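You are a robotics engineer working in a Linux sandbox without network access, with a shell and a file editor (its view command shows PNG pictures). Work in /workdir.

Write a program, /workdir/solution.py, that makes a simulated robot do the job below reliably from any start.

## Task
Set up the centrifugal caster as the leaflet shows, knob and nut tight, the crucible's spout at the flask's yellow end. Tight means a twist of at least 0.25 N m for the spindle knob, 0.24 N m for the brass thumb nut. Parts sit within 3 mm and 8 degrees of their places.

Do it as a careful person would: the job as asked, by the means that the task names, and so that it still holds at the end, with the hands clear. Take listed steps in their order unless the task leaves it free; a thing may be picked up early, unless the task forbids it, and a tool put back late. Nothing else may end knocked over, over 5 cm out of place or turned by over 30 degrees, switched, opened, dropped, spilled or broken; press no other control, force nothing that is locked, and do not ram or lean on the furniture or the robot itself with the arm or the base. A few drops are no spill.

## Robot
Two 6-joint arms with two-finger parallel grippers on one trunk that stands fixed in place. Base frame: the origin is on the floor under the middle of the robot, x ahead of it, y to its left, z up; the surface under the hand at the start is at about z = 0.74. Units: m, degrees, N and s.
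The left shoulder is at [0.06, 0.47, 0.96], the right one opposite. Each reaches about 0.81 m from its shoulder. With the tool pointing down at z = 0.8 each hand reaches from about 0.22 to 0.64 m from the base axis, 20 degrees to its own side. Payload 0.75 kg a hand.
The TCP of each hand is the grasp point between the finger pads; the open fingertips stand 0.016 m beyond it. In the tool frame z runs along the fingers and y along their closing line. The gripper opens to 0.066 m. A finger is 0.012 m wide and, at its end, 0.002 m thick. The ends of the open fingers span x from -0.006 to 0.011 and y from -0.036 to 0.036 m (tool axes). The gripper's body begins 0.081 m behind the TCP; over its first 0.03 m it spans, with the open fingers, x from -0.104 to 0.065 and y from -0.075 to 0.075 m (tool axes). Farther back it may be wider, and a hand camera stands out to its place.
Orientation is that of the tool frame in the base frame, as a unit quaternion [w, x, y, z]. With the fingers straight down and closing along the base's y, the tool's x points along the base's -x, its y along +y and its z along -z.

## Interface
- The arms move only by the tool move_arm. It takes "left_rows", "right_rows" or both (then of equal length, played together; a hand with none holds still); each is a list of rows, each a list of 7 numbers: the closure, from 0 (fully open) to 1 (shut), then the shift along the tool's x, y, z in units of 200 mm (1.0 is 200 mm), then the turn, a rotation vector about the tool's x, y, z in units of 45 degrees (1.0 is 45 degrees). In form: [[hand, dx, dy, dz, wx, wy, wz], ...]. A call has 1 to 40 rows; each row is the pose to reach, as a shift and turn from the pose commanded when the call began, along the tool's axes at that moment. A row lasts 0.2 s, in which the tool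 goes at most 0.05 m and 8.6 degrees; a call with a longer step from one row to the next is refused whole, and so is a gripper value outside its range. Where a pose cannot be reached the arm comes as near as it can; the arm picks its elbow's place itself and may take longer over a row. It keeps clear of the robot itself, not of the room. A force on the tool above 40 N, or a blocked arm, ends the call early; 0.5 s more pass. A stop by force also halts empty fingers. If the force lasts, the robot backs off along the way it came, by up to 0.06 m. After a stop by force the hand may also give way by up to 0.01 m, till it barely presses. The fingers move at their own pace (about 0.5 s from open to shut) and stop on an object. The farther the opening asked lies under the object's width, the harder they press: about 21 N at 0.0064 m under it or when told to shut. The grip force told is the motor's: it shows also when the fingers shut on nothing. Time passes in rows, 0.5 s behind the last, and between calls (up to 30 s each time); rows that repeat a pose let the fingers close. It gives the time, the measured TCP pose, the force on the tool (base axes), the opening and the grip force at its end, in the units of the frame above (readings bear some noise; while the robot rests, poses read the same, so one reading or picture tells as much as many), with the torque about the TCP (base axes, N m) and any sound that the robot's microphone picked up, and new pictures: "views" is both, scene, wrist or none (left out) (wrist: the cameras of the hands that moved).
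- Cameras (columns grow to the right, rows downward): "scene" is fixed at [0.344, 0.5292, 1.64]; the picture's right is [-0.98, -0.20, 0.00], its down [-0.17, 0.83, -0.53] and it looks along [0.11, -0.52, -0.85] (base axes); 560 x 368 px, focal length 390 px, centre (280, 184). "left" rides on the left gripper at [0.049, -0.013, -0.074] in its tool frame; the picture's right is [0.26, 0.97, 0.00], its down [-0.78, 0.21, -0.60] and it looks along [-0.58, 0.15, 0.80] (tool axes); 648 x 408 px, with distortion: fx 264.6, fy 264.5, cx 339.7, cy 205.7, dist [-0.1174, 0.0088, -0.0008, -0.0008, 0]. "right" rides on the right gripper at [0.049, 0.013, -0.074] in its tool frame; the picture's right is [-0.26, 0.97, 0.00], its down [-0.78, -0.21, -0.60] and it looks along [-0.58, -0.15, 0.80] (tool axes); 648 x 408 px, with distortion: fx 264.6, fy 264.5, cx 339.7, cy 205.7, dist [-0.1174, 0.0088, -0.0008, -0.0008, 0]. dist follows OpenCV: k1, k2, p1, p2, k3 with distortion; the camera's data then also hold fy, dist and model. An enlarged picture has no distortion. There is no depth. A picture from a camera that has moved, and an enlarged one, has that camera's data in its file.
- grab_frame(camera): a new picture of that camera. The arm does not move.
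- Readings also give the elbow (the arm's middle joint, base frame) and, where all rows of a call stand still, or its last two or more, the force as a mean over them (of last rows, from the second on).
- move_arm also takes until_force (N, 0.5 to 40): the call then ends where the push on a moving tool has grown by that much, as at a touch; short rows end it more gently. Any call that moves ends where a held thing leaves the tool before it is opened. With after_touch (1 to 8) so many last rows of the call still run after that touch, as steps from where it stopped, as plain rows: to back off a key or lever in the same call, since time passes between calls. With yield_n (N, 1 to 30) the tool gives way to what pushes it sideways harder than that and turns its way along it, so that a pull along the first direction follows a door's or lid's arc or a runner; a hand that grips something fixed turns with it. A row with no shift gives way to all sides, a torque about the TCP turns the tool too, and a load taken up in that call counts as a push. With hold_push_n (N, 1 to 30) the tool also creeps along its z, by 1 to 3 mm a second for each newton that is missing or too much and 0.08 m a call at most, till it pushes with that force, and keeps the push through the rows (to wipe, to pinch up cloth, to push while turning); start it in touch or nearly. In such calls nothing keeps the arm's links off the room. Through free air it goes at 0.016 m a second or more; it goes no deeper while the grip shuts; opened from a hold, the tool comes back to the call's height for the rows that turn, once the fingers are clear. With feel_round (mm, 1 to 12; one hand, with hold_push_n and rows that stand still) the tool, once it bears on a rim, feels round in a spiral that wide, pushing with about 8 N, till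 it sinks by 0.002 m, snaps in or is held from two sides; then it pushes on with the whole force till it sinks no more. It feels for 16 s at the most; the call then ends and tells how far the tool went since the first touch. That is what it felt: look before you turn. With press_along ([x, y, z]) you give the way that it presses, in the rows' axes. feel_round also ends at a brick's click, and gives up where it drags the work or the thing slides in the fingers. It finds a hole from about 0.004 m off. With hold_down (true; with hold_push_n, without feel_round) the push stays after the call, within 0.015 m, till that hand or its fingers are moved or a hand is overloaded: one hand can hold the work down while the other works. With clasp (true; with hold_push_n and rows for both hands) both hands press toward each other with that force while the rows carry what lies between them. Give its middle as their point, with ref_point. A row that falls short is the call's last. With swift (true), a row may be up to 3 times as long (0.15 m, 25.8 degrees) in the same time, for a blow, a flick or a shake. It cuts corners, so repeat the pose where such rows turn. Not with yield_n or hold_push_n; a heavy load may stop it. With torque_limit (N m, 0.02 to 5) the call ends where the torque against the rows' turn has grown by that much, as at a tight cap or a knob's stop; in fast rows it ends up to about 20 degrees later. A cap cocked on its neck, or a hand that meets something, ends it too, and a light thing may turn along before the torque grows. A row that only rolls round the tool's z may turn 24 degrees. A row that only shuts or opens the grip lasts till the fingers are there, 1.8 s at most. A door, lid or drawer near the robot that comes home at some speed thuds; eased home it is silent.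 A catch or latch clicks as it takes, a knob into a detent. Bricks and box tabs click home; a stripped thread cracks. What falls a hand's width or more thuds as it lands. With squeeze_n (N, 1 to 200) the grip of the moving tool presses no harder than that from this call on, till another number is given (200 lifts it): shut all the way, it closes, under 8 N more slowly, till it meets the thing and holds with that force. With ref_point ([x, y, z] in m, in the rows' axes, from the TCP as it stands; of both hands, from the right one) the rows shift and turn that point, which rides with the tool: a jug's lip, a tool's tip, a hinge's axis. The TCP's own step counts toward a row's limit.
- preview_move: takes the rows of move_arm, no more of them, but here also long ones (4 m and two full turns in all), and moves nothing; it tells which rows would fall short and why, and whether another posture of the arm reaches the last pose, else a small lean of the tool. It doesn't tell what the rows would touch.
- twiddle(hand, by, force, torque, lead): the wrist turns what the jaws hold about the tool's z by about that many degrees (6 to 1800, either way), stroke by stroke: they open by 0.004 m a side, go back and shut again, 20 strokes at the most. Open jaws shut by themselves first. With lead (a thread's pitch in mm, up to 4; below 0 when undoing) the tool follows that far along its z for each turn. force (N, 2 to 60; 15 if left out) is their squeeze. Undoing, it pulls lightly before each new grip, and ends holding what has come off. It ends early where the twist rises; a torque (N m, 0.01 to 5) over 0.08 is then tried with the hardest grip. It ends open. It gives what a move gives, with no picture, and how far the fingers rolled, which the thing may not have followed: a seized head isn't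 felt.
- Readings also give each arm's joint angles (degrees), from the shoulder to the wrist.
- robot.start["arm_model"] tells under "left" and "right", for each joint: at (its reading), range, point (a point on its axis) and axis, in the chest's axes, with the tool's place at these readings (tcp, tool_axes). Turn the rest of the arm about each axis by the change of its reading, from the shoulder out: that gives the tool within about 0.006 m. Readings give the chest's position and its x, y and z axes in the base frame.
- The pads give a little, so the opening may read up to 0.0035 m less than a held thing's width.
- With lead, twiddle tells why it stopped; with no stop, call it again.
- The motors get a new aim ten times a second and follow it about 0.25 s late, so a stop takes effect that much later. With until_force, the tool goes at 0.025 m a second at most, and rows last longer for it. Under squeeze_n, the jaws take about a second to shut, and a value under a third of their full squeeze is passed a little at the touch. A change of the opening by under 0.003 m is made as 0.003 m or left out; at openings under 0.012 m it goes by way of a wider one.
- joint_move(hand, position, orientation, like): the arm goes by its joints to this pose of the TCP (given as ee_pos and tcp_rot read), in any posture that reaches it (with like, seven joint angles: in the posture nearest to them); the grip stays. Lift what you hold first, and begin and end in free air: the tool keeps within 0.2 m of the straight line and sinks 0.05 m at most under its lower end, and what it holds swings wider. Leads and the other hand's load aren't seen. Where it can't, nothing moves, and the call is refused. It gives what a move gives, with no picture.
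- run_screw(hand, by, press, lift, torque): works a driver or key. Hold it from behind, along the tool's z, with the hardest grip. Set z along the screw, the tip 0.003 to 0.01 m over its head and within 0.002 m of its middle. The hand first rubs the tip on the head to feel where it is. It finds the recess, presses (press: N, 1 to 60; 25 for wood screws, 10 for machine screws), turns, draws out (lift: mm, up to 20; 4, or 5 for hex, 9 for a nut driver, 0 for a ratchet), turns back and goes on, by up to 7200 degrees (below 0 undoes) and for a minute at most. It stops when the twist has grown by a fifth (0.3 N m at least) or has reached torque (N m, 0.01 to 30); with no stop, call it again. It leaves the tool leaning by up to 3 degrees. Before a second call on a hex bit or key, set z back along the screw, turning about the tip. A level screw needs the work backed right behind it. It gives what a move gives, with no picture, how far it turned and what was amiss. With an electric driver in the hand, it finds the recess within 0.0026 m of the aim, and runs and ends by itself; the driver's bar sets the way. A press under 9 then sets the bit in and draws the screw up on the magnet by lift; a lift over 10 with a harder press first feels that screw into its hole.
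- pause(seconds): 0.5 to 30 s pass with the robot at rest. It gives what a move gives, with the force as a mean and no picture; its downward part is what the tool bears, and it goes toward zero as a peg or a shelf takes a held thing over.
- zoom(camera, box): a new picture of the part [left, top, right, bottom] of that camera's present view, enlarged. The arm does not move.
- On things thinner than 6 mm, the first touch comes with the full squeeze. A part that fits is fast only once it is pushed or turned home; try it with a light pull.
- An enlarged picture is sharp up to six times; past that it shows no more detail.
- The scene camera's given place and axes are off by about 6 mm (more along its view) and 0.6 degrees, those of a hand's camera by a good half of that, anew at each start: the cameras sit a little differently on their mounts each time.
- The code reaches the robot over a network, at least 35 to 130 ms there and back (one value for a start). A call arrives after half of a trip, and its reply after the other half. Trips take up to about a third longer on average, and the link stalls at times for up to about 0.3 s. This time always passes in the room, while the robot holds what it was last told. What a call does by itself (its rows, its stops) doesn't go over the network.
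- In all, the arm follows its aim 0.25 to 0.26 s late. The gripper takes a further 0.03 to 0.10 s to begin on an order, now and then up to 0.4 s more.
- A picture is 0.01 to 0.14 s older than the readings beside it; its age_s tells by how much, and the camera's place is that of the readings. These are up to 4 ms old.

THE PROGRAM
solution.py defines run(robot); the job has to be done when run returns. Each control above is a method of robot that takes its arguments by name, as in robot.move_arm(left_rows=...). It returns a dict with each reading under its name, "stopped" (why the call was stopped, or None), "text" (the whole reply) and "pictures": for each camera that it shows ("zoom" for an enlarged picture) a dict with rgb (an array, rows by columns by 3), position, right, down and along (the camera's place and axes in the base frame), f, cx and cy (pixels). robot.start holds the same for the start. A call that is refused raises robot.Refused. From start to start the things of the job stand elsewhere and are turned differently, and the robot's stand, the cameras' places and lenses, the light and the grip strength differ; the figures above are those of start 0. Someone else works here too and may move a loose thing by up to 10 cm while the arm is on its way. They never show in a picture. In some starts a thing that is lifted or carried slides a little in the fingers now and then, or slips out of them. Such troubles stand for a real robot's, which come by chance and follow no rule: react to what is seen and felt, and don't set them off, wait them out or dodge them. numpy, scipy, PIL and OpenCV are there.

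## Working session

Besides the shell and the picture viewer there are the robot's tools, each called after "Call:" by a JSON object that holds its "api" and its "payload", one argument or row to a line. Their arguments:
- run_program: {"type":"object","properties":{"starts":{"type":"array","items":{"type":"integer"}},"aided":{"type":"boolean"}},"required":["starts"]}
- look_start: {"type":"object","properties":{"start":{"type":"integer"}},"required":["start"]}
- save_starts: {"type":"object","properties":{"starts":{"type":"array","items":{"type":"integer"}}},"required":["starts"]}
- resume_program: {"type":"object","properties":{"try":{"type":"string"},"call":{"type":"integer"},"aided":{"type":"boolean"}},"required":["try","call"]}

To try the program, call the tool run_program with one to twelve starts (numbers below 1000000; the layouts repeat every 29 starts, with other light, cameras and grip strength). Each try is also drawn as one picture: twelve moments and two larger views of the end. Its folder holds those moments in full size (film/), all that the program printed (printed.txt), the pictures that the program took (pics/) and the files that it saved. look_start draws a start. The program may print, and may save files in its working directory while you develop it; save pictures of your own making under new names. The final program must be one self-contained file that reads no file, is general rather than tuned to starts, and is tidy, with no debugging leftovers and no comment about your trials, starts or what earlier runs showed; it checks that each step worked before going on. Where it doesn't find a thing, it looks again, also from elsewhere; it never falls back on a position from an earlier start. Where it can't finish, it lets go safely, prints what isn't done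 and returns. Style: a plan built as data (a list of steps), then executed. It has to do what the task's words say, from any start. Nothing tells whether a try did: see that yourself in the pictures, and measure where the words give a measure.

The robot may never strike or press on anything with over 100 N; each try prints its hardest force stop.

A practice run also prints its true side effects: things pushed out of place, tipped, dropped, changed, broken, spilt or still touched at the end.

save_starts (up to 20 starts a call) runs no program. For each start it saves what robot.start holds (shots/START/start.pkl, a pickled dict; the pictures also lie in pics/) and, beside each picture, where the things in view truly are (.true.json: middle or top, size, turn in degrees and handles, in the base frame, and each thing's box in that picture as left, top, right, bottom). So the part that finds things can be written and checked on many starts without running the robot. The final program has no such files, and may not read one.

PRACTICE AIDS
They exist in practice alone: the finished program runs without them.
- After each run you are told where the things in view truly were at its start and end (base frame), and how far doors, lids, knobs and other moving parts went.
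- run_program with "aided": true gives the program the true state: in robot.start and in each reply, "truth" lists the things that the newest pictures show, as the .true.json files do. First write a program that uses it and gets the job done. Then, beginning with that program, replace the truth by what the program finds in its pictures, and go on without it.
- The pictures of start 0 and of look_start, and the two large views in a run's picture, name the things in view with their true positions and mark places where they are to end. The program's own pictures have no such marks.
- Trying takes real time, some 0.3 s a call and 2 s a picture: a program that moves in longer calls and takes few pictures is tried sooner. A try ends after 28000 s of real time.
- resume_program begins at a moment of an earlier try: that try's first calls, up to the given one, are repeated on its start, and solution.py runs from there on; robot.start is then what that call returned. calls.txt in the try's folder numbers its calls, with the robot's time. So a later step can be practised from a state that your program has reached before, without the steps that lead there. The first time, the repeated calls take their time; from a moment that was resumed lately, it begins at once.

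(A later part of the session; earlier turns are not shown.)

```bash
cd /workdir; cat src/d_fit.py src/e_hand.py
```

```text
# ------------------------------------------------------------------ fitting shapes to pictures

class Body:
    """A shape with its pose, in the room or, if held, in the tool frame."""

    def __init__(self, name, T, held=False, shape=None):
        self.name, self.kind, self.T, self.held = name, KINDS.get(name), T, held
        self.shape = shape or self.kind.shape
        self.support, self.seen, self.spread, self.sliding = 0.0, 0, (None, None), False

    @property
    def load(self):
        return self.kind.mass * (0.35 if self.sliding else 1)

    def extent(self):
        """The points of its skin in the room, and the box around them."""
        if self.spread[0] is not self.T or self.spread[1] is not self.shape:
            skin = apply(self.T, self.shape.skin)
            self.spread = self.T, self.shape, skin, skin.min(0), skin.max(0)
        return self.spread[2:]


class Picture:
    """A picture without distortion; `mount` is its camera's pose on whatever carries it."""

    def __init__(self, data, mount=None):
        self.rgb, self.f, self.centre = data["rgb"], data["f"], np.array([data["cx"], data["cy"]]) - 0.5
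        self.valid = np.ones(self.rgb.shape[:2], np.uint8)
        if data.get("dist") is not None:
            lens = np.array([[self.f, 0, self.centre[0]], [0, data["fy"], self.centre[1]], [0, 0, 1]])
            size = (int(self.rgb.shape[1] * 1.2), int(self.rgb.shape[0] * 1.2))
            self.centre = self.centre * 1.2
            flat = np.array([[self.f, 0, self.centre[0]], [0, self.f, self.centre[1]], [0, 0, 1]])
            maps = cv2.initUndistortRectifyMap(lens, np.array(data["dist"], float), None, flat, size, cv2.CV_32FC1)
            self.rgb = cv2.remap(self.rgb, *maps, cv2.INTER_CUBIC, borderMode=cv2.BORDER_REPLICATE)
            self.valid = cv2.remap(self.valid, *maps, cv2.INTER_NEAREST)
        self.size = np.array(self.rgb.shape[1::-1])
        self.mount = np.eye(4) if mount is None else mount
        self.tone = np.log(self.rgb.astype(np.float32) + 25)
        self.blurs, self.ridges = {}, {}

    def project(self, points):
        return points[..., :2] / np.maximum(points[..., 2:], 0.005) * self.f + self.centre

    def shows(self, uv, border=3):
        inside = ((uv > border) & (uv < self.size - 1 - border)).all(-1)
        at = np.where(inside[..., None], uv, 0).astype(int)
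        return inside & (self.valid[at[..., 1], at[..., 0]] > 0)

    def blurred(self, sigma):
        if sigma not in self.blurs:
            self.blurs[sigma] = cv2.GaussianBlur(self.tone, (0, 0), sigma)
        return self.blurs[sigma]

    def edges_across(self, uv, normal, stride, count):
        """The three clearest edges on a short line through each point: offsets and strengths."""
        image = self.blurred(0.7 * stride)
        line = uv[:, None] + (np.arange(-count - 2, count + 3) * stride)[:, None] * normal[:, None]
        side = normal[:, None, ::-1] * [-1, 1] * (1 + 0.5 * stride)
        profile = sum(cv2.remap(image, (line + k * side).astype(np.float32), None, cv2.INTER_LINEAR,
                                borderMode=cv2.BORDER_REPLICATE) for k in (-1, 0, 1)) / 3
        slope = norm(profile[:, 2:] - profile[:, :-2])
        floor = max(0.012, 3.5 * np.percentile(slope, 30))
        a, b, c = slope[:, :-2], slope[:, 1:-1], slope[:, 2:]
        peaks = np.where((b > a) & (b >= c) & (b > floor), b, 0)
        offsets = (np.arange(-count, count + 1) + 0.5 * (c - a) / np.maximum(2 * b - a - c, 1e-6)) * stride
        best = np.argsort(-peaks, 1)[:, :3]
        peaks = np.take_along_axis(peaks, best, 1)
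        return np.where(peaks > 0, np.take_along_axis(offsets, best, 1), 0), peaks ** 2 / (peaks ** 2 + (2.5 * floor) ** 2)

    def edge_maps(self, shrink):
        """Of the picture made smaller: how much of an edge each pixel is, in eight directions."""
        if shrink not in self.ridges:
            small = cv2.resize(self.tone, None, fx=1 / shrink, fy=1 / shrink, interpolation=cv2.INTER_AREA)
            gx, gy = cv2.Sobel(small, -1, 1, 0, scale=0.25), cv2.Sobel(small, -1, 0, 1, scale=0.25)
            xx, yy, xy = (gx * gx).sum(2), (gy * gy).sum(2), (gx * gy).sum(2)
            self.ridges[shrink] = [
                cv2.GaussianBlur((((xx - yy) * np.cos(a) + 2 * xy * np.sin(a)) / (xx + yy + 0.01))
                                 .astype(np.float32).clip(-0.3), (0, 0), 0.8) for a in np.arange(8) * np.pi / 4]
        return self.ridges[shrink]


def camera_pose(data):
    axes = np.column_stack([data["right"], data["down"], data["along"]])
    return pose(data["position"], Rotation.from_matrix(axes).as_matrix())


def in_camera(picture, carrier, body):
    return inv(picture.mount) @ (body.T if body.held else inv(carrier) @ body.T)


def outline(picture, carrier, body, others=(), most=500):
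    """The edge points of a body that the picture shows, with their pixels and normals there."""
    C = in_camera(picture, carrier, body)
    eye = inv(C)[:3, 3]
    edges = body.shape.facing(eye)
    points = apply(C, edges[:, :3])
    edges = edges[(points[:, 2] > 0.02) & picture.shows(picture.project(points))]
    edges = edges[np.linspace(0, len(edges), min(most, len(edges)), endpoint=False).astype(int)]
    edges = edges[~body.shape.hides(eye, edges[:, :3], -0.15 * MM)]
    for other in others:
        if other is not body and len(edges):
            back = inv(in_camera(picture, carrier, other))
            edges = edges[~other.shape.hides(back[:3, 3], apply(back @ C, edges[:, :3]), 0.8 * MM)]
    uv = picture.project(apply(C, edges[:, :3]))
    along = unit(picture.project(apply(C, edges[:, :3] + 0.1 * MM * edges[:, 3:])) - uv)
    return edges[:, :3], uv, along[:, ::-1] * [-1, 1]


def best_shift(picture, uv, normal, reach, shrink):
    """The shift within `reach` pixels that lays an outline best on the picture's edges, and its score."""
    maps = picture.edge_maps(shrink)
    r = int(np.ceil(reach / shrink))
    rows, columns = maps[0].shape
    score = np.zeros((2 * r + 1, 2 * r + 1), np.float32)
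    bins = np.round(np.arctan2(normal[:, 1], normal[:, 0]) * 8 / np.pi).astype(int) % 8
    for (u, v), k in zip(np.round((uv + 0.5) / shrink - 0.5).astype(int).tolist(), bins):
        u0, u1, v0, v1 = max(u - r, 0), min(u + r + 1, columns), max(v - r, 0), min(v + r + 1, rows)
        score[v0 - v + r:v1 - v + r, u0 - u + r:u1 - u + r] += maps[k][v0:v1, u0:u1]
    v, u = np.unravel_index(score.argmax(), score.shape)
    return np.array([u - r, v - r], float) * shrink, score.max() / max(len(uv), 1)


def fit(pictures, carrier, play, free, screens=(), reach=8.0, start=None):
    """Move bodies, and the carrier of the camera, till their edges lie on those of the pictures.

    `free` maps each body, and `play` the carrier, to how far it may be off along and about its own
    axes. `screens` only hide things. Gives the carrier's pose and the covariance of all the poses.
    """
    bodies = list(free)
    expected = [carrier] + [body.T for body in bodies]
    carrier = carrier if start is None else start
    stiffness = 1 / np.maximum(np.concatenate([play] + list(free.values())), 1e-6) ** 2
    stages = [reach / 2.5 ** k for k in range(4) if reach / 2.5 ** k > 4.5] + [4.0]
    for span in stages:
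        stride = max(1, round(span / 7))
        found = []
        for picture in pictures:
            for k, body in enumerate(bodies):
                points, uv, normal = outline(picture, carrier, body, bodies + list(screens))
                if len(points):
                    offsets, strength = picture.edges_across(uv, normal, stride, int(np.ceil(span / stride)))
                    found.append((picture, k, points, normal, (uv * normal).sum(1)[:, None] + offsets, strength))
        for width in np.geomspace(0.6 * span, max(0.7, 0.15 * span), 7):
            poses = [carrier] + [body.T for body in bodies]
            matrix = np.diag(stiffness)
            vector = stiffness * np.concatenate([between(T, E) for T, E in zip(poses, expected)])
            tally = np.zeros((len(bodies), 2))
            for picture, k, points, normal, targets, strength in found:
                C = in_camera(picture, carrier, bodies[k])
                X = apply(C, points)
                miss = targets - (picture.project(X) * normal).sum(1)[:, None]
                share = strength * np.exp(-0.5 * (miss / width) ** 2)
                share *= strength / (share.sum(1, keepdims=True) + 0.15) / (1.5 * width) ** 2
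                slope = np.c_[normal, -(normal * X[:, :2]).sum(1) / X[:, 2]] * picture.f / X[:, 2:]
                own, tool = slope @ C[:3, :3], slope @ picture.mount[:3, :3].T * (not bodies[k].held)
                J = np.c_[-tool, np.cross(tool, apply(picture.mount, X)), own, np.cross(points, own)]
                at = np.r_[0:6, 6 * k + 6:6 * k + 12]
                matrix[np.ix_(at, at)] += J.T @ (J * share.sum(1)[:, None])
                vector[at] += J.T @ (share * miss).sum(1)
                tally[k] += ((abs(miss) < 1.5) & (strength > 0)).any(1).sum(), len(points)
            change = np.linalg.solve(matrix, vector).reshape(-1, 6)
            carrier = carrier @ step(change[0])
            for body, x in zip(bodies, change[1:]):
                body.T = body.T @ step(x)
    for body, (hits, count) in zip(bodies, tally):
        body.support, body.seen = hits / max(count, 1), int(count)
    return carrier, np.linalg.inv(matrix)


def slack(shift=0.0, lift=0.0, tilt=0.0, spin=0.0):
    """How far a pose may be off: mm across and along its z, degrees across and about its z."""
    return np.array([shift * MM, shift * MM, lift * MM, tilt * DEG, tilt * DEG, spin * DEG])


# ------------------------------------------------------------------ the robot's arms

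UPPER_ARM, FOREARM, HAND, KINK = 0.3059, 0.3, 0.1997, 11.31 * DEG
JOINT_RANGE = np.array([[-170, -100, 28.5, -150, 10, -173], [170, 69.5, 170, 150, 124, 173]]) * DEG
FLANGE = np.array([[0, 0, 1.0], [0, 1, 0], [-1, 0, 0]])
DOWN = np.diag([-1.0, 1, -1])
WIDEST = 0.066
TRUNK_FRONT, TRUNK_TOP = 0.178, 0.847
SHOULDER_TORQUE, HEAVY = 12.0, 0.5
PRESS = 5 * MM
OUTERMOST = np.vstack([oblong(-15, 15, -75, 75, -81), oblong(0, 59, -25, 25, -80), oblong(-24, 24, -56, 56, -45),
                       oblong(-104, 30, -25, 25, -105), oblong(-30, 30, -25, 25, -150)]) * MM


class Trouble(Exception):
    """Something did not go as planned."""


def chain(shoulder, q):
    """The tool's pose at these joint angles, and a point on each joint's axis with that axis."""
    R0 = rz(q[0])
    elbow = shoulder + R0 @ ry(q[1] + KINK) @ UP * UPPER_ARM
    R2 = R0 @ ry(q[1] + q[2] - np.pi / 2)
    wrist = elbow + R2[:, 0] * FOREARM
    R4 = R2 @ rx(q[3]) @ ry(q[4])
    T = pose(wrist + R4[:, 0] * HAND, R4 @ rx(q[5]) @ FLANGE)
    return T, [shoulder, shoulder, elbow, wrist, wrist, wrist], [UP, R0[:, 1], R0[:, 1], R2[:, 0], R4[:, 1], R4[:, 0]]


def jacobian(shoulder, q):
    """How the tool shifts and turns, in its own axes, with each joint."""
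    T, points, axes = chain(shoulder, q)
    return np.c_[np.cross(axes, T[:3, 3] - points) @ T[:3, :3], axes @ T[:3, :3]].T


def wrist_of(T):
    return T[:3, 3] - HAND * T[:3, 2]


def joints_for(shoulder, T):
    w = wrist_of(T) - shoulder
    d = np.clip(norm(w), 0.05, UPPER_ARM + FOREARM - 1e-4)
    waist = np.arctan2(w[1], w[0])
    lift = np.arctan2(norm(w[:2]), w[2]) - np.arccos((UPPER_ARM ** 2 + d * d - FOREARM ** 2) / (2 * UPPER_ARM * d))
    bend = np.pi - np.arccos((UPPER_ARM ** 2 + FOREARM ** 2 - d * d) / (2 * UPPER_ARM * FOREARM))
    M = (rz(waist) @ ry(lift + bend - np.pi / 2)).T @ T[:3, :3] @ FLANGE.T
    return np.array([waist, lift - KINK, bend + KINK, np.arctan2(M[1, 0], -M[2, 0]),
                     np.arccos(np.clip(M[0, 0], -1, 1)), np.arctan2(M[0, 1], M[0, 2])])


def tool_turn(heading=0.0, lean=0.0, cant=0.0):
    """Fingers down, then leaned so that they point toward a heading, and canted to one side."""
    return rz(heading) @ rx(cant) @ ry(-lean) @ DOWN


class Errors:
    """What the pictures have told about the readings: offsets of the six joints and a shift in the
    room, as a Gaussian process over the posture, the load and the time."""

    def __init__(self):
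        self.states, self.slopes, self.values, self.noises = np.zeros((0, 8)), [], [], []
        self.weights = np.zeros((0, 9))
        self.count = 0

    @staticmethod
    def kernel(a, b):
        apart = a[:, None] - b
        near = np.exp(-0.5 * (norm(apart[..., :6])[..., None] / (20 * DEG)) ** 2)
        lately = 0.6 ** abs(apart[..., 7:])
        load = (a[:, None, 6:7] * b[:, 6:7]) * np.array([0, 1, 1, 0.5, 0.5, 0])
        joints = 3 ** 2 + 1.2 ** 2 * np.exp(-0.5 * (apart[..., :6] / (35 * DEG)) ** 2) + 0.2 ** 2 * near + 4 * load
        shift = np.array([15, 15, 3]) ** 2 + 0.7 ** 2 * near + 0.5 ** 2 * lately
        return np.concatenate([(joints + 0.1 ** 2 * lately) * DEG ** 2, shift * MM ** 2], -1)

    def at(self, q, load):
        return (self.kernel(np.r_[q, load, self.count][None], self.states)[0] * self.weights).sum(0)

    def learn(self, q, load, slope, value, noise):
        self.count += 1
        self.states = np.vstack([self.states, np.r_[q, load, self.count]])[-60:]
        self.slopes, self.values, self.noises = (
            (old + [new])[-60:] for old, new in ((self.slopes, slope), (self.values, value), (self.noises, noise)))
        J, n = np.array(self.slopes), len(self.states)
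        K = np.einsum("aik,abk,bjk->aibj", J, self.kernel(self.states, self.states), J, optimize=True)
        K[np.arange(n), :, np.arange(n)] += self.noises
        solved = np.linalg.solve(K.reshape(6 * n, 6 * n), np.ravel(self.values))
        self.weights = np.einsum("aik,ai->ak", J, solved.reshape(n, 6))


class Hand:
    """An arm with its gripper and camera. Poses given to it and taken from it are true ones."""

    def __init__(self, robot, side):
        self.robot, self.side = robot, side
        self.sign = 1 if side == "left" else -1
        self.shoulder = np.array([0.06, 0.47 * self.sign, 0.96])
        self.flip = np.array([-self.sign, 1, 1, -self.sign, 1, -self.sign])
        self.errors, self.held, self.grasp, self.load, self.opening = Errors(), None, None, 0.0, WIDEST
        self.extra_sag, self.extra_rub, self.strength = np.zeros(6), np.zeros(6), SHOULDER_TORQUE
        self.read(robot.start)
        self.aim, self.aim_known = self.q, False
        self.lens = robot.start["pictures"][side]
        self.told_mount = self.mount = inv(self.read_pose(self.q)) @ camera_pose(self.lens)
        self.view = Picture(self.lens, self.mount)
        self.home = pose((0.28, 0.42 * self.sign, 1.06), DOWN)

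    def read_pose(self, q):
        return chain(self.shoulder, q)[0]

    def true_pose(self, q):
        error = self.errors.at(q, self.load)
        return pose(error[6:]) @ self.read_pose(q + error[:6])

    def readings_for(self, T):
        q = joints_for(self.shoulder, T)
        for _ in range(3):
            error = self.errors.at(q, self.load)
            q = joints_for(self.shoulder, pose(-error[6:]) @ T) - error[:6]
        return q

    @property
    def T(self):
        return self.true_pose(self.q)

    def read(self, reply):
        self.reply = reply
        self.gap = reply[self.side + "_finger_gap"]
        self.q = np.delete(reply[self.side + "_joint angles"], 2) * DEG * self.flip
        turned = Rotation.from_quat(np.roll(reply[self.side + "_tcp_rot"], -1)).as_matrix()
        self.sharpen(pose(reply[self.side + "_ee_pos"], turned), 0.04 * DEG)

    def sharpen(self, T, doubt):
        """Bring the joint readings into line with a reading of the tool's pose."""
        weights = 1 / slack(0.12, 0.12, 0.06, 0.06)
        J = jacobian(self.shoulder, self.q) * weights[:, None]
        miss = between(self.read_pose(self.q), T) * weights
        self.q = self.q + np.linalg.solve(J.T @ J + np.eye(6) / doubt ** 2, J.T @ miss)

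    def learn(self, T, covariance):
        """Take in that a picture shows the tool at T."""
        error = self.errors.at(self.q, self.load)
        for _ in range(2):
            guess = pose(error[6:]) @ self.read_pose(self.q + error[:6])
            slope = np.c_[jacobian(self.shoulder, self.q + error[:6]), np.r_[guess[:3, :3].T, np.zeros((3, 3))]]
            miss = between(guess, T)
            value = miss + slope @ error
            spread = np.r_[[(2 * DEG) ** 2] * 6, [(5 * MM) ** 2] * 3][:, None] * slope.T
            error = error + spread @ np.linalg.solve(slope @ spread + covariance, miss)
        self.errors.learn(self.q, self.load, slope, value, covariance)

    def lag(self, q, way):
        """How far the soft joints stay from their aim when they come from below (1) or above (-1)."""
        T, points, axes = chain(self.shoulder, q)
        sinks = -np.cross(axes, T[:3, 3] - points)[:, 2]
        out = norm((points[3] - self.shoulder)[:2])
        sag = sinks * (np.array([0, 0, 0.8, 2.2, 2.0, 0]) + self.load * np.array([0, 2.1, 3.5, 9, 9, 0]))
        sag[1] += 3.1 * out
        rub = np.array([0.14, 0.55 + 0.47 * sag[1], 0.45, 0.15, 0.2, 0.2])
        return (sag - way * rub) * DEG + self.extra_sag - way * self.extra_rub

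    def send(self, aims, openings=None, **options):
        """Play these joint aims, one a row."""
        rows, last = [], self.aim
        for aim, opening in zip(aims, openings or [self.opening] * len(aims)):
            x = between(self.read_pose(last), self.read_pose(aim))
            count = int(max(norm(x[:3]) / 0.047, norm(x[3:]) / (8.2 * DEG))) + 1
            rows += [(last + (aim - last) * k / count, opening) for k in range(1, count + 1)]
            last = aim
        for first in range(0, len(rows), 40):
            part, origin = rows[first:first + 40], self.read_pose(self.aim)
            options[self.side + "_rows"] = [
                np.r_[1 - opening / WIDEST, between(origin, self.read_pose(aim)) / slack(200, 200, 45, 45)].tolist()
                for aim, opening in part]
            self.read(self.robot.move_arm(**options))
            self.aim, self.opening = part[-1]
            if self.reply["stopped"] or "out of reach" in self.reply["text"]:
                self.aim, self.aim_known = self.q, False
            if self.reply["stopped"]:
                raise Trouble(f"the {self.side} arm stopped: {self.reply['stopped']}")

    def jump(self, q):
        """Go by the joints, after which the motors' aim is known exactly."""
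        T = self.read_pose(q)
        self.read(self.robot.joint_move(
            hand=self.side, position=T[:3, 3].tolist(), like=np.insert(q * self.flip / DEG, 2, 0).tolist(),
            orientation=np.roll(Rotation.from_matrix(T[:3, :3]).as_quat(), 1).tolist()))
        self.aim, self.aim_known = q, True

    def renew_aim(self):
        if not self.aim_known:
            self.jump(np.clip(self.q - self.lag(self.q, 0), *JOINT_RANGE))

    def leads(self, path):
        """The aims that lead the joints through these readings, and the way that each goes last."""
        way, aims = np.zeros(6), []
        for last, q in zip([self.q] + path, path):
            way = np.clip(way + (q - last) / (0.08 * DEG), -1, 1)
            aims.append(np.clip(q - self.lag(q, way), *JOINT_RANGE))
        return aims, way

    def follow(self, poses, free=True):
        """Go through these poses, one a row, and ease off so that the joints stay where they are.
        In free air a share of the miss is allowed for from then on."""
        path = [self.readings_for(T) for T in poses]
        aims, way = self.leads(path)
        self.send(aims + [aims[-1], np.clip(path[-1] - self.lag(path[-1], 0), *JOINT_RANGE)])
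        if free:
            self.aim_known &= abs(self.q - path[-1])[[0, 3, 4, 5]].max() < 1.6 * DEG
            if norm(self.T[:3, 3] - poses[-1][:3, 3]) > 0.015:
                self.aim_known, self.extra_sag, self.extra_rub = False, np.zeros(6), np.zeros(6)
                raise Trouble(f"the {self.side} hand was held up")
            miss = 0.25 * np.clip(self.q - path[-1], -0.6 * DEG, 0.6 * DEG) * self.aim_known
            miss[1] *= way[1] > 0 or self.lifts(self.q, self.load)
            self.extra_sag += miss
            self.extra_rub[1] -= miss[1] * way[1]
            self.renew_aim()

    def line(self, T, pace=0.02):
        """Poses from here to T, with the wrist on a straight line."""
        start = self.T
        x = between(start, T)
        count = int(max(norm(x[:3]) / pace, norm(x[3:]) / (6 * DEG))) + 1
        return [pose(wrist_of(start) * (1 - t) + wrist_of(T) * t, start[:3, :3] @ turn(x[3:] * t)) @ pose(UP * HAND)
                for t in np.arange(1, count + 1) / count]

    def go(self, T, across=5 * MM, height=6 * MM, pace=0.02, tries=5):
        """Go straight to T and correct till the tool is within these distances of it."""
        for _ in range(tries):
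            goal = self.eased(T)
            miss = self.T[:3, 3] - goal[:3, 3]
            if norm(miss[:2]) < across and abs(miss[2]) < height and norm(between(self.T, goal)[3:]) < 1.2 * DEG:
                break
            self.follow(self.line(goal, pace))

    def rub(self, T, point, radius):
        """Go to T and let the shoulder press a little, while the other joints sweep a point of the tool
        to and fro in one direction after another."""
        q = self.readings_for(raised(self.eased(raised(T, -PRESS)), PRESS))
        true, points, axes = chain(self.shoulder, q + self.errors.at(q, self.load)[:6])
        lever, down = np.cross(axes, apply(true, point) - points).T, np.eye(6)[1]
        t = np.arange(1, 39 if radius else 8)[:, None]
        sweeps = radius * np.sin(t * np.pi / 4) * np.c_[np.cos(t * np.pi / 38), np.sin(t * np.pi / 38), 0 * t]
        rolls = radius / 0.17 * np.sin(t * np.pi / 2.6)
        wiggle = np.c_[0 * t, 0 * t, np.linalg.solve(lever[:, 2:5], (sweeps - rolls * lever[:, 5]).T).T, rolls]
        aim = q - down * PRESS / lever[2, 1] - self.lag(q, down)
        self.send(list(self.aim + np.minimum(t / 6, 1) * (aim + wiggle - self.aim)) + [aim])

    def effort(self, q, load):
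        """The share of its strength that the shoulder needs to lift the arm with a load."""
        T, points, _ = chain(self.shoulder, q)
        out = ([points[2], points[3], T[:3, 3]] - self.shoulder) @ rz(q[0])[:, 0]
        return out @ (9.5, 8.0, 3.5 + 9.81 * load) / self.strength

    def lifts(self, q, load):
        return self.effort(q, load) < 0.96

    def gets_to(self, T):
        """Whether the way to T spares the shoulder a lift that is beyond it with what it holds now."""
        return self.lifts(self.q, self.load) or not self.held or \
            self.readings_for(raised(T, self.T[2, 3] - T[2, 3] - 0.03))[1] > self.q[1]

    def tipped(self, T, pivot, angle):
        """T, tipped about a point away from the shoulder."""
        return pose(pivot, turn(unit(np.cross(UP, wrist_of(T) - self.shoulder)) * angle)) @ pose(-pivot) @ T

    def eased(self, T):
        """T, tipped about the held part as far as it takes to reach it and to spare the shoulder a lift that is
        beyond it."""
        def excess(tool):
            q = self.readings_for(tool)
            return max(0, highest - q[1], q[1] - JOINT_RANGE[1, 1] + DEG, JOINT_RANGE[0, 2] + 2 * DEG - q[2])

        if not self.held:
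            return T
        highest = -np.inf if self.lifts(self.q, self.load) else self.q[1] - 0.05 * DEG
        return min((self.tipped(T, (T @ self.held.T)[:3, 3], angle * DEG)
                    for angle in sorted(np.arange(-12, 4.1, 0.25), key=abs)), key=excess)

    def rise(self, height, pace=0.02):
        self.follow(self.line(raised(self.T, height), pace), free=False)

    def grip(self, opening):
        if opening != self.opening:
            self.send([self.aim], [opening])

    def holds(self):
        return self.gap > max(self.grasp.width - 6 * MM, 0.5 * MM)

    def empty(self):
        self.held.T, self.held.held = self.T @ self.held.T, False
        self.held, self.load = None, 0.0

    def strain(self, T, load=0.0, lifting=False):
        """How awkward a pose is; infinite where it is out of reach or the load cannot be lifted from it."""
        if norm(wrist_of(T) - self.shoulder) > 0.63:
            return np.inf
        q = self.readings_for(T)
        if (q < JOINT_RANGE[0] + 3 * DEG).any() or (q > JOINT_RANGE[1] - 3 * DEG).any():
            return np.inf
        room, effort = self.trunk_room(q), self.effort(q, load)
        if room < 4 * MM or lifting and effort > 0.965:
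            return np.inf
        q = q / DEG
        return (max(0, 60 - q[2]) / 18) ** 2 + (max(0, 40 - q[4]) / 20) ** 2 + (q[3] / 70) ** 2 + (q[5] / 130) ** 2 \
            + max(0, 2 - room / 0.008) ** 2 + (25 if lifting else 8) * max(0, effort - 0.88)

    def trunk_room(self, q):
        x, _, z = apply(self.read_pose(q), OUTERMOST).T
        return np.maximum(x - TRUNK_FRONT, z - TRUNK_TOP).min()

    def calibrate(self):
        """Find where the camera sits from where it shows the open fingers."""
        self.grip(WIDEST)
        jaws, here = self.jaws(), np.eye(4)
        picture = self.picture(oblong(0, 0, -0.036, 0.036, 0.01), 0.012)
        snap(picture, here, jaws, [pose(self.mount[:3, 2] * d * MM) for d in range(-15, 16, 3)], (), 0.012)
        for reach in (25, 10):
            fit([picture], here, slack(), {jaws: slack(5, 5, 0.07, 0.07)}, reach=reach)
        if jaws.support > 0.65:
            self.view.mount = self.mount = inv(jaws.T) @ self.mount
        return jaws.support > 0.65

    def jaws(self):
        return Body("jaws", np.eye(4), True, jaws_shape(round(self.gap / MM, 1)))

    def picture(self, points=None, margin=0.0):
        """A picture of the whole view, or enlarged so that it holds these points of the tool frame."""
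        if points is None:
            data = self.robot.grab_frame(camera=self.side)["pictures"][self.side]
        else:
            X = apply(inv(self.mount), points)
            X = np.concatenate([X + (a, b, 0) for a in (-margin, margin) for b in (-margin, margin)])
            flat = np.clip(X[:, :2] / np.maximum(X[:, 2:], 0.01), (-1.5, -1), (1.5, 1))
            r2, (k1, k2) = (flat ** 2).sum(1, keepdims=True), self.lens["dist"][:2]
            uv = flat * (1 + k1 * r2 + k2 * r2 ** 2) * self.lens["f"] + (self.lens["cx"], self.lens["cy"])
            whole = np.array(self.lens["rgb"].shape[1::-1])
            size = whole * np.clip((np.ptp(uv, axis=0) / whole).max(), 1 / 6, 0.9)
            corner = np.clip((uv.min(0) + uv.max(0) - size) / 2, 0, whole - size)
            box = np.r_[corner, corner + size].astype(int).tolist()
            data = self.robot.zoom(camera=self.side, box=box)["pictures"]["zoom"]
        self.sharpen(camera_pose(data) @ inv(self.told_mount), 0.1 * DEG)
        return Picture(data, self.mount)
```

```bash
cd /workdir; cat src/f_find.py src/g_place.py
```

```text
# ------------------------------------------------------------------ finding things on the bench

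CELL = 2.5 * MM
GRID = np.stack(np.meshgrid(np.arange(0.1, 0.85, CELL), np.arange(-0.65, 0.65, CELL), indexing="ij"), -1)
TINT = np.array([[1 / 3, 1 / 3, 1 / 3], [1, -1, 0], [0, 1, -1]], np.float32)


def flattened(T, z=BENCH):
    return pose((T[0, 3], T[1, 3], z), rz(yaw_of(T)))


def covered(picture, carrier, bodies):
    """The pixels that these bodies take up, and a little more."""
    mask = np.zeros(picture.rgb.shape[:2], np.uint8)
    for body in bodies:
        for solid in body.shape.solids:
            corners = apply(in_camera(picture, carrier, body), solid.corners)
            if corners[:, 2].max() > 0.02:
                cv2.fillConvexPoly(mask, cv2.convexHull(picture.project(corners).astype(np.int32)), 1)
    return cv2.dilate(mask, np.ones((5, 5), np.uint8)) > 0


def likeness(tints, tint):
    leeway = np.array([0.28, 0.05 + 0.25 * abs(tint[1]), 0.05 + 0.25 * abs(tint[2])], np.float32)
    return np.exp(-0.5 * (((tints - np.float32(tint)) / leeway) ** 2).sum(-1))


class PlanView:
    """A picture laid out on the bench as tints, without what the `known` bodies take up."""

    def __init__(self, picture, carrier, known):
        camera = carrier @ picture.mount
        self.eye = camera[:3, 3]
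        points = apply(inv(camera), np.dstack([GRID, np.full(GRID.shape[:2], BENCH)]))
        uv = picture.project(points).astype(np.float32)
        free = cv2.remap(np.uint8(~covered(picture, carrier, known)), uv, None, cv2.INTER_NEAREST) > 0
        self.seen = free & picture.shows(uv) & (norm(GRID - self.eye[:2]) < 1.5 * (self.eye[2] - BENCH))
        tints = cv2.remap(picture.tone, uv, None, cv2.INTER_LINEAR) @ TINT.T
        plain = self.seen & (norm(tints[..., 1:]) < 0.15) & (tints[..., 0] > 4.4)
        self.bench = np.median(tints[plain], 0) if plain.any() else np.float32([5, 0, 0])
        self.tints = (tints - self.bench) * self.seen[..., None]
        around = cv2.medianBlur(np.uint8((self.tints[..., 0] * 100 + 128).clip(0, 255)), 41) / 100 - 1.28
        self.odd = 1 - np.exp(-((self.tints[..., 0] - around) / 0.1) ** 2 - (norm(self.tints[..., 1:]) / 0.1) ** 2)

    def guesses(self, kind, most=4):
        """For each patch that has the tint and size of this kind, the poses that would explain it."""
        middle, (length, width) = np.array(kind.patch[:3]) * MM, np.array(kind.patch[3:]) * MM
        nearer = 1 - middle[2] / (self.eye[2] - BENCH)
        like = np.float32(likeness(self.tints, kind.tint) * self.odd - 0.25) * self.seen
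        count = int(np.ceil((120 if length > 0.2 else 36) / kind.symmetry))
        yaws = np.arange(count) * 2 * np.pi / kind.symmetry / count
        half = int((np.hypot(length, width) / 2 + 0.02) / CELL / nearer)
        cells = np.stack(np.mgrid[-half:half + 1, -half:half + 1], -1) * CELL * nearer
        scores = []
        for yaw in yaws:
            out = (abs(cells @ rz(yaw)[:2, :2]) - (length / 2, width / 2)).max(-1)
            inner, ring = out <= 0, (out > 3 * MM) & (out < 14 * MM)
            scores.append(cv2.filter2D(like, -1, np.float32(inner / inner.sum() - ring / ring.sum())))
        best = np.max(scores, 0)
        for _ in range(most):
            cell = np.unravel_index(best.argmax(), best.shape)
            if best[cell] < 0.15:
                return
            spot = np.r_[self.eye[:2] + (GRID[cell] - self.eye[:2]) * nearer, BENCH + middle[2]]
            yield [pose(spot, rz(yaw)) @ pose(-middle) for yaw, score in zip(yaws, scores)
                   if score[cell] > 0.75 * best[cell]]
            best[norm(GRID - GRID[cell]) < 0.02 + width / 2] = 0


def snap(picture, carrier, body, poses, screens, reach):
    """Give the body the best of these poses, shifted by up to `reach` onto the picture's edges."""
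    best, camera = (-1.0, poses[0]), carrier @ picture.mount
    for T in poses:
        body.T = T
        points, uv, normal = outline(picture, carrier, body, screens, 120)
        if len(points) > 15:
            scale = picture.f / np.median(apply(in_camera(picture, carrier, body), points)[:, 2])
            shift, score = best_shift(picture, uv, normal, reach * scale, max(1, round(1.4 * MM * scale)))
            axes = picture.mount if body.held else camera
            if score > best[0]:
                best = score, pose(axes[:3, :2] @ shift / scale) @ body.T
    body.T = best[1]
    return best[0]


def share_seen(picture, carrier, body, screens):
    eye = inv(in_camera(picture, carrier, body))[:3, 3]
    facing = body.shape.facing(eye)[:, :3]
    whole = (~body.shape.hides(eye, facing, -0.15 * MM)).sum()
    return len(outline(picture, carrier, body, screens, len(facing))[0]) / max(whole, 1)


def pin_contrast(picture, hand, T):
    """How uneven the picture is on the hub where a base at T would have its drive pin."""
    pin, hub, spindle = (covered(picture, hand.T, [Body("pin", T, shape=add_pin(Shape(), *sizes))])
                         for sizes in ((24, 0, 3.5, 62, 71), (0, 0, 32, 60.7, 62), (0, 0, 7.5, 62, 102)))
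    tones = picture.blurred(1.0).mean(2)[pin & hub & ~spindle & ~covered(picture, hand.T, [hand.jaws()])]
    return tones.std() + 0.01 if len(tones) > 0.3 * pin.sum() else np.nan


def leaflet_in(pictures, camera, base):
    """The upright sheet behind the base whose outline the pictures show best: its score and pose."""
    maps = np.max([picture.edge_maps(1) for picture in pictures], 0)
    corners = np.array([(0, -210, 3), (0, 210, 3), (132, 210, 265), (132, -210, 265)]) * MM
    sides = np.linspace(corners, np.roll(corners, -1, 0), 20, axis=1)
    spots = base.T[:3, 3] + np.mgrid[0.07:0.36:0.005, -0.3:0.3:0.005, 0:1].reshape(3, -1).T
    results = []
    for yaw in np.arange(-30, 31, 1.5) * DEG:
        uv = pictures[-1].project(apply(inv(camera), spots[:, None, None] + sides @ rz(yaw).T))
        du, dv = np.moveaxis(uv[:, :, -1:] - uv[:, :, :1], -1, 0)
        shown = pictures[-1].shows(uv)
        u, v = np.moveaxis((uv + 0.5).astype(int) * shown[..., None], -1, 0)
        scores = (maps[np.round(np.arctan2(du, -dv) * 8 / np.pi).astype(int) % 8, v, u] * shown).mean((1, 2))
        results.append((scores.max(), pose(spots[scores.argmax()], rz(yaw))))
    return max(results, key=itemgetter(0))


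# ------------------------------------------------------------------ what is where

FLASK_ON_REST = 6 * MM
VIEWS = [(0.36, 0.10), (0.22, 0.12), (0.47, 0.15), (0.52, 0.30), (0.36, 0.32), (0.22, 0.33),
         (0.29, 0.02), (0.42, 0.23), (0.29, 0.22), (0.56, 0.42), (0.42, 0.45)]


def resting_height(body):
    return BENCH + FLASK_ON_REST * (body.name == "flask")


class Workplace:
    """The two hands and all that they have seen."""

    def __init__(self, robot):
        self.robot, self.hands = robot, [Hand(robot, side) for side in ("left", "right")]
        self.base, self.rotor, self.rest, self.leaflet, self.loose = None, None, None, None, []
        self.oriented, self.lost, self.obstacles = set(), [], []

    def things(self):
        return [body for body in [self.base, self.rotor, self.rest, self.leaflet] + self.loose + self.obstacles
                if body and not body.held]

    def screens(self, hand):
        return [hand.jaws()] + [body for body in [hand.held] + self.things() if body and body not in self.obstacles]

    def miss(self, part, hand):
        """Take in that a part is no longer where it was thought to be."""
        if part.held:
            hand.empty()
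        self.loose.remove(part)
        self.lost.append(part)

    # -------------------------------------------------------------- moving clear of things

    def gap_around(self, T, shape, skip=None, far=0.02):
        """The room between a shape at T and the things."""
        skin = apply(T, shape.skin)
        low, high = skin.min(0), skin.max(0)
        for thing in self.things():
            theirs, their_low, their_high = thing.extent()
            if thing is not skip and max(*(low - their_high), *(their_low - high)) < far:
                far = thing.shape.distance(apply(inv(thing.T), skin), far)
                far = shape.distance(apply(inv(T), theirs), far)
        return far

    def headroom(self, points):
        """The room over the bench and over low things that may stand beside the parts."""
        return (points[:, 2] - BENCH - 0.045 * (abs(points[:, 1] - self.base.T[1, 3]) > 0.41)).min()

    def clearance(self, hand, T, opening, skip=None):
        """The room around the fingers, and around the rest of the gripper and the forearm."""
        fingers = self.gap_around(T, jaws_shape(round(opening / MM)), skip)
        q = joints_for(hand.shoulder, T)
        forearm = self.gap_around(pose(wrist_of(T), rz(q[0]) @ ry(q[1] + q[2] - np.pi / 2)), FOREARM_SHAPE)
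        return fingers, min(self.gap_around(T, GRIPPER, skip), forearm, self.headroom(apply(T, GRIPPER.skin)))

    def crossing(self, hand, start, goal):
        """Poses from one to the other that are in reach, turning either way round, or None."""
        spin = Rotation.from_matrix(goal[:3, :3] @ start[:3, :3].T).as_quat()
        short = wrap(2 * np.arctan2(spin[2], spin[3]))
        for angle in (short, short - np.copysign(2 * np.pi, short)):
            rest = rotvec((rz(angle) @ start[:3, :3]).T @ goal[:3, :3])
            count = int(max(norm(wrist_of(goal) - wrist_of(start)) / 0.03, (abs(angle) + norm(rest)) / (6 * DEG))) + 2
            poses = [pose(wrist_of(start) * (1 - t) + wrist_of(goal) * t, rz(angle * t) @ start[:3, :3] @ turn(rest * t))
                     @ pose(UP * HAND) for t in np.linspace(0, 1, count)]
            path = np.array([hand.readings_for(T) for T in poses])
            if (abs(np.clip(path, *JOINT_RANGE) - path)[1:, 3:] == 0).all() and abs(np.diff(path, axis=0)).max() < 1:
                return poses
        if not hand.held:
            first, last = hand.readings_for(start), hand.readings_for(goal)
            return [hand.true_pose(q) for q in np.linspace(first, last, int(abs(last - first).max() / (5 * DEG)) + 2)]

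    def passes(self, hand, T, room):
        jaws = jaws_shape(round(hand.gap / MM))
        if min(*self.clearance(hand, T, hand.gap), self.headroom(apply(T, jaws.corners))) < room \
                or hand.trunk_room(hand.readings_for(T)) < 4 * MM:
            return False
        if not hand.held:
            return True
        skin = apply(T @ hand.held.T, hand.held.shape.skin)
        return min(self.gap_around(T @ hand.held.T, hand.held.shape), self.headroom(skin),
                   np.maximum(skin[:, 0] - TRUNK_FRONT, skin[:, 2] - TRUNK_TOP).min() + 0.01) >= room

    def travel(self, hand, goal):
        """Up, across at the lowest height that clears everything, and down to the goal."""
        for other in self.hands:
            if other is not hand and goal is not hand.home and norm((other.T - other.home)[:3, 3]) > 0.06:
                self.travel(other, other.home)
        start = hand.T
        for height in np.arange(min(start[2, 3], goal[2, 3]), 1.12, 0.02):
            ends = [raised(T, max(0, height - T[2, 3])) for T in (start, goal)]
            poses = self.crossing(hand, *ends)
            if poses and (not self.base or all(self.passes(hand, T, 0.016) for T in poses)):
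                down = np.linspace(ends[1][2, 3] - goal[2, 3], 0, int((ends[1][2, 3] - goal[2, 3]) / 0.02) + 2)
                if hand.held:
                    hand.follow(hand.line(ends[0]))
                hand.follow(hand.line(ends[0], 0.03) + poses + [raised(goal, dz) for dz in down])
                return
        raise Trouble(f"the {hand.side} hand has no clear way")

    # -------------------------------------------------------------- looking

    def measure(self, hand, picture, free, reach, start=None):
        """Fit the bodies and the hand's pose to a picture; keep the result if the first body fits."""
        bodies, before = list(free), {body: body.T for body in free}
        carrier, covariance = fit([picture], hand.T, slack(8, 8, 2.5, 2.5), free, self.screens(hand), reach, start)
        least = 0.5 if bodies[0] in (self.base, self.rotor) else 0.64 if bodies[0].name == "arm" else 0.55
        if bodies[0].support < least or bodies[0].seen < 40:
            for body in bodies:
                body.T = before[body]
            return False
        hand.learn(carrier, 6 * covariance[:6, :6] + np.diag(slack(0.1, 0.1, 0.05, 0.05) ** 2))
        change = covariance[6:, :6] @ np.linalg.solve(covariance[:6, :6], between(carrier, hand.T))
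        for body, x in zip(bodies, change.reshape(-1, 6)):
            body.T = body.T @ step(x)
        return True

    def look(self, hand, free, doubt, focus=None):
        """Look closely at the first of these bodies, which may seem off by `doubt`, and at what is held."""
        target = next(iter(free))
        focus = apply(target.T, target.shape.corners) if focus is None else focus
        points = apply(inv(hand.T), focus)
        if hand.held:
            near = apply(hand.held.T, hand.held.shape.skin)
            points = np.vstack([points, near[norm(near) < 0.07]])
        picture = hand.picture(points, doubt + 3 * MM)
        if hand.held:
            self.find_held(hand, picture)
        expected, middle = target.T, focus.mean(0)
        ray = middle - (hand.T @ hand.mount)[:3, 3]
        start = None
        if doubt > 3 * MM:
            spins = (0,) if target.kind.symmetry == ROUND or doubt < 8 * MM else (-4 * DEG, 0, 4 * DEG)
            depths = np.linspace(-doubt, doubt, 2 * int(doubt / norm(ray) * 25) + 3) * 0.7
            snap(picture, hand.T, target, [pose(middle + unit(ray) * depth, rz(spin)) @ pose(-middle) @ expected
                                           for depth, spin in product(depths, spins)], self.screens(hand), doubt)
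            start, target.T = expected @ inv(target.T) @ hand.T, expected
        return self.measure(hand, picture, free, 3.5 * MM * picture.f / norm(ray), start)

    def find_held(self, hand, picture):
        """Measure how the part sits in the fingers, where it may have slid or swung."""
        part, screens = hand.held, self.screens(hand)
        if not hand.holds():
            raise Trouble(f"the {part.name} is not in the fingers")
        before, results = part.T, []
        for swings in (None, (0,), (-6, -3, 3, 6), (-24, -18, -12, 12, 18, 24)):
            if swings:
                snap(picture, hand.T, part, [pose(PAD, ry(a * DEG)) @ pose(-PAD) @ before for a in swings],
                     screens, 8 * MM)
            for reach in (20, 8):
                fit([picture], hand.T, slack(), {part: slack(2, 2, 3, 3 * (part.kind.symmetry < ROUND))},
                    screens, reach)
            results.append((part.support, part.T))
            if part.support > 0.75:
                break
        part.support, part.T = max(results, key=itemgetter(0))
        if part.support < 0.4:
            part.T = before
            raise Trouble(f"the {part.name} does not show in the fingers")

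    def sight(self, hand, part, doubt, focus=None):
        """Look closely at a part that lies on the bench."""
        return self.look(hand, {part: slack(15, 0.2, 0.1, 8 * (part.kind.symmetry < ROUND))}, doubt, focus)

    # -------------------------------------------------------------- searching

    def search(self, hand, picture, name):
        """The thing of this name that the picture shows and a closer look confirms, or None."""
        screens, kind, found = self.screens(hand), KINDS[name], []
        view = PlanView(picture, hand.T, [body for body in screens if body is not self.rest])
        if self.base:
            view.seen &= (abs(GRID - self.base.T[:2, 3] + (0.1, 0)) < (0.38, 0.45)).all(-1)
        for poses in view.guesses(kind, 8):
            body = Body(name, poses[0])
            score = snap(picture, hand.T, body, [raised(T, resting_height(body) - BENCH) for T in poses], screens, 0.01)
            if score > (0.25 if kind.tint == GREEN else 0.42) and share_seen(picture, hand.T, body, screens) > 0.6:
                found.append((score, body))
        for _, body in sorted(found, key=lambda guess: -guess[0])[:3]:
            close = hand.picture(apply(inv(hand.T) @ body.T, body.shape.corners), 0.012)
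            if self.confirm(hand, close, body, screens, view.bench):
                return body, close
        return None, None

    def confirm(self, hand, picture, body, screens, bench):
        """Whether the body, or the body turned end for end, has the picture's edges and its own tint."""
        middle = pose(np.array([body.kind.patch[0], 0, 0]) * MM * (body.name != "flask"))
        turns = (0, np.pi) if body.kind.symmetry == 1 else (0,)
        guess, results = body.T, []
        for angle in turns:
            snap(picture, hand.T, body, [guess @ middle @ pose(R=rz(angle + a * DEG)) @ inv(middle)
                                         for a in (-6, -3, -1.5, 0, 1.5, 3, 6)], screens, 0.012)
            for reach in (14, 7):
                fit([picture], hand.T, slack(), {body: slack(8, 8, 3, 4)}, screens, reach)
            results.append((body.support, body.T))
        body.support, body.T = max(results, key=itemgetter(0))
        x, y, z, length, width = np.array(body.kind.patch) * MM
        spots = [(x + a * length, y + b * width, z) for a, b in product(np.linspace(-0.42, 0.42, 8), repeat=2)]
        uv = picture.project(apply(in_camera(picture, hand.T, body), spots))
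        u, v = uv[picture.shows(uv)].astype(int).T
        tinted = (likeness(picture.tone[v, u] @ TINT.T - bench, body.kind.tint) > 0.2).sum() > 0.25 * len(spots)
        lies = abs(body.T[2, 3] - resting_height(body)) < (0.025 if self.base else 0.07) and tilt_of(body.T) < 12 * DEG
        return body.support > 0.6 and tinted and lies

    def orient(self, hand, picture):
        """Set the hand's readings right by the caster's base, where the picture shows it."""
        if hand in self.oriented:
            if share_seen(picture, hand.T, self.base, self.screens(hand)) > 0.5:
                self.look(hand, {self.base: slack()}, 0.015)
            return
        known = self.base, self.rest, self.loose
        self.base, self.rest, self.loose = None, None, []
        seen, close = self.search(hand, picture, "base")
        self.base, self.rest, self.loose = known
        if seen and not self.base:
            ends = [seen.T, seen.T @ pose(R=rz(np.pi))]
            hub = hand.picture(apply(inv(hand.T) @ seen.T, circle(36, 66) * MM))
            contrasts = np.array([pin_contrast(hub, hand, T) for T in ends])
            if contrasts.max() > 2 * contrasts.min():
                seen.T = ends[contrasts.argmax()]
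                level = flattened(seen.T) @ inv(seen.T) @ hand.T
                self.base = Body("base", flattened(pose(wrist_of(hand.T) - wrist_of(level)) @ seen.T))
        if seen and self.base:
            ends = round(wrap(yaw_of(self.base.T) - yaw_of(seen.T)) / np.pi)
            start = self.base.T @ inv(seen.T @ pose(R=rz(ends * np.pi))) @ hand.T
            if self.measure(hand, close, {self.base: slack()}, 6, start):
                self.oriented.add(hand)

    def survey(self, names, near=None):
        """Look from one place after another till these things are found. Gives what is still missing."""
        names = list(names)
        views = [(hand, pose((x, y * hand.sign, 1.02), DOWN)) for part in (VIEWS[:3], VIEWS[3:6], VIEWS[6:])
                 for hand in self.hands for x, y in part]
        if near is not None:
            views.sort(key=lambda view: norm(view[1][:2, 3] + (0.08, 0) - near[:2]))
        for hand, view in views:
            if not names and hand in self.oriented:
                continue
            hand.grip(WIDEST)
            self.travel(hand, view)
            if hand.mount is hand.told_mount and not hand.calibrate():
                continue
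            picture = hand.picture()
            self.orient(hand, picture)
            for name in list(names) * (hand in self.oriented):
                body, _ = self.search(hand, picture, name)
                if body:
                    eye = (hand.T @ hand.mount)[:3, 3]
                    ray = body.T[:3, 3] - eye
                    body.T = pose(eye + ray * (resting_height(body) - eye[2]) / ray[2], rz(yaw_of(body.T)))
                    if self.gap_around(body.T, body.shape, self.rest) > -5 * MM and \
                            all(norm((body.T - other.T)[:3, 3]) > 0.02 for other in self.loose):
                        self.loose.append(body)
                        names.remove(name)
                        if name == "flask" and not self.rest:
                            self.rest = Body("rest", flattened(body.T), shape=FLASK_REST)
        return names

    def find_leaflet(self):
        """Find the leaflet's stand with the scene camera, which the known things set right."""
        scene = self.robot.start["pictures"]["scene"]
        camera, pictures = camera_pose(scene), [Picture(scene)]
        for hand in self.hands:
            self.travel(hand, hand.home)
            picture = Picture(self.robot.grab_frame(camera="scene")["pictures"]["scene"])
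            _, uv, normal = map(np.vstack, zip(*[outline(picture, camera, body, (), 80) for body in self.things()]))
            picture.centre = picture.centre + best_shift(picture, uv, normal, 16, 1)[0]
            pictures.append(picture)
        score, T = leaflet_in(pictures, camera, self.base)
        if score < 0.25:
            raise Trouble("the leaflet is not to be seen")
        self.leaflet = Body("leaflet", T, shape=LEAFLET)
```

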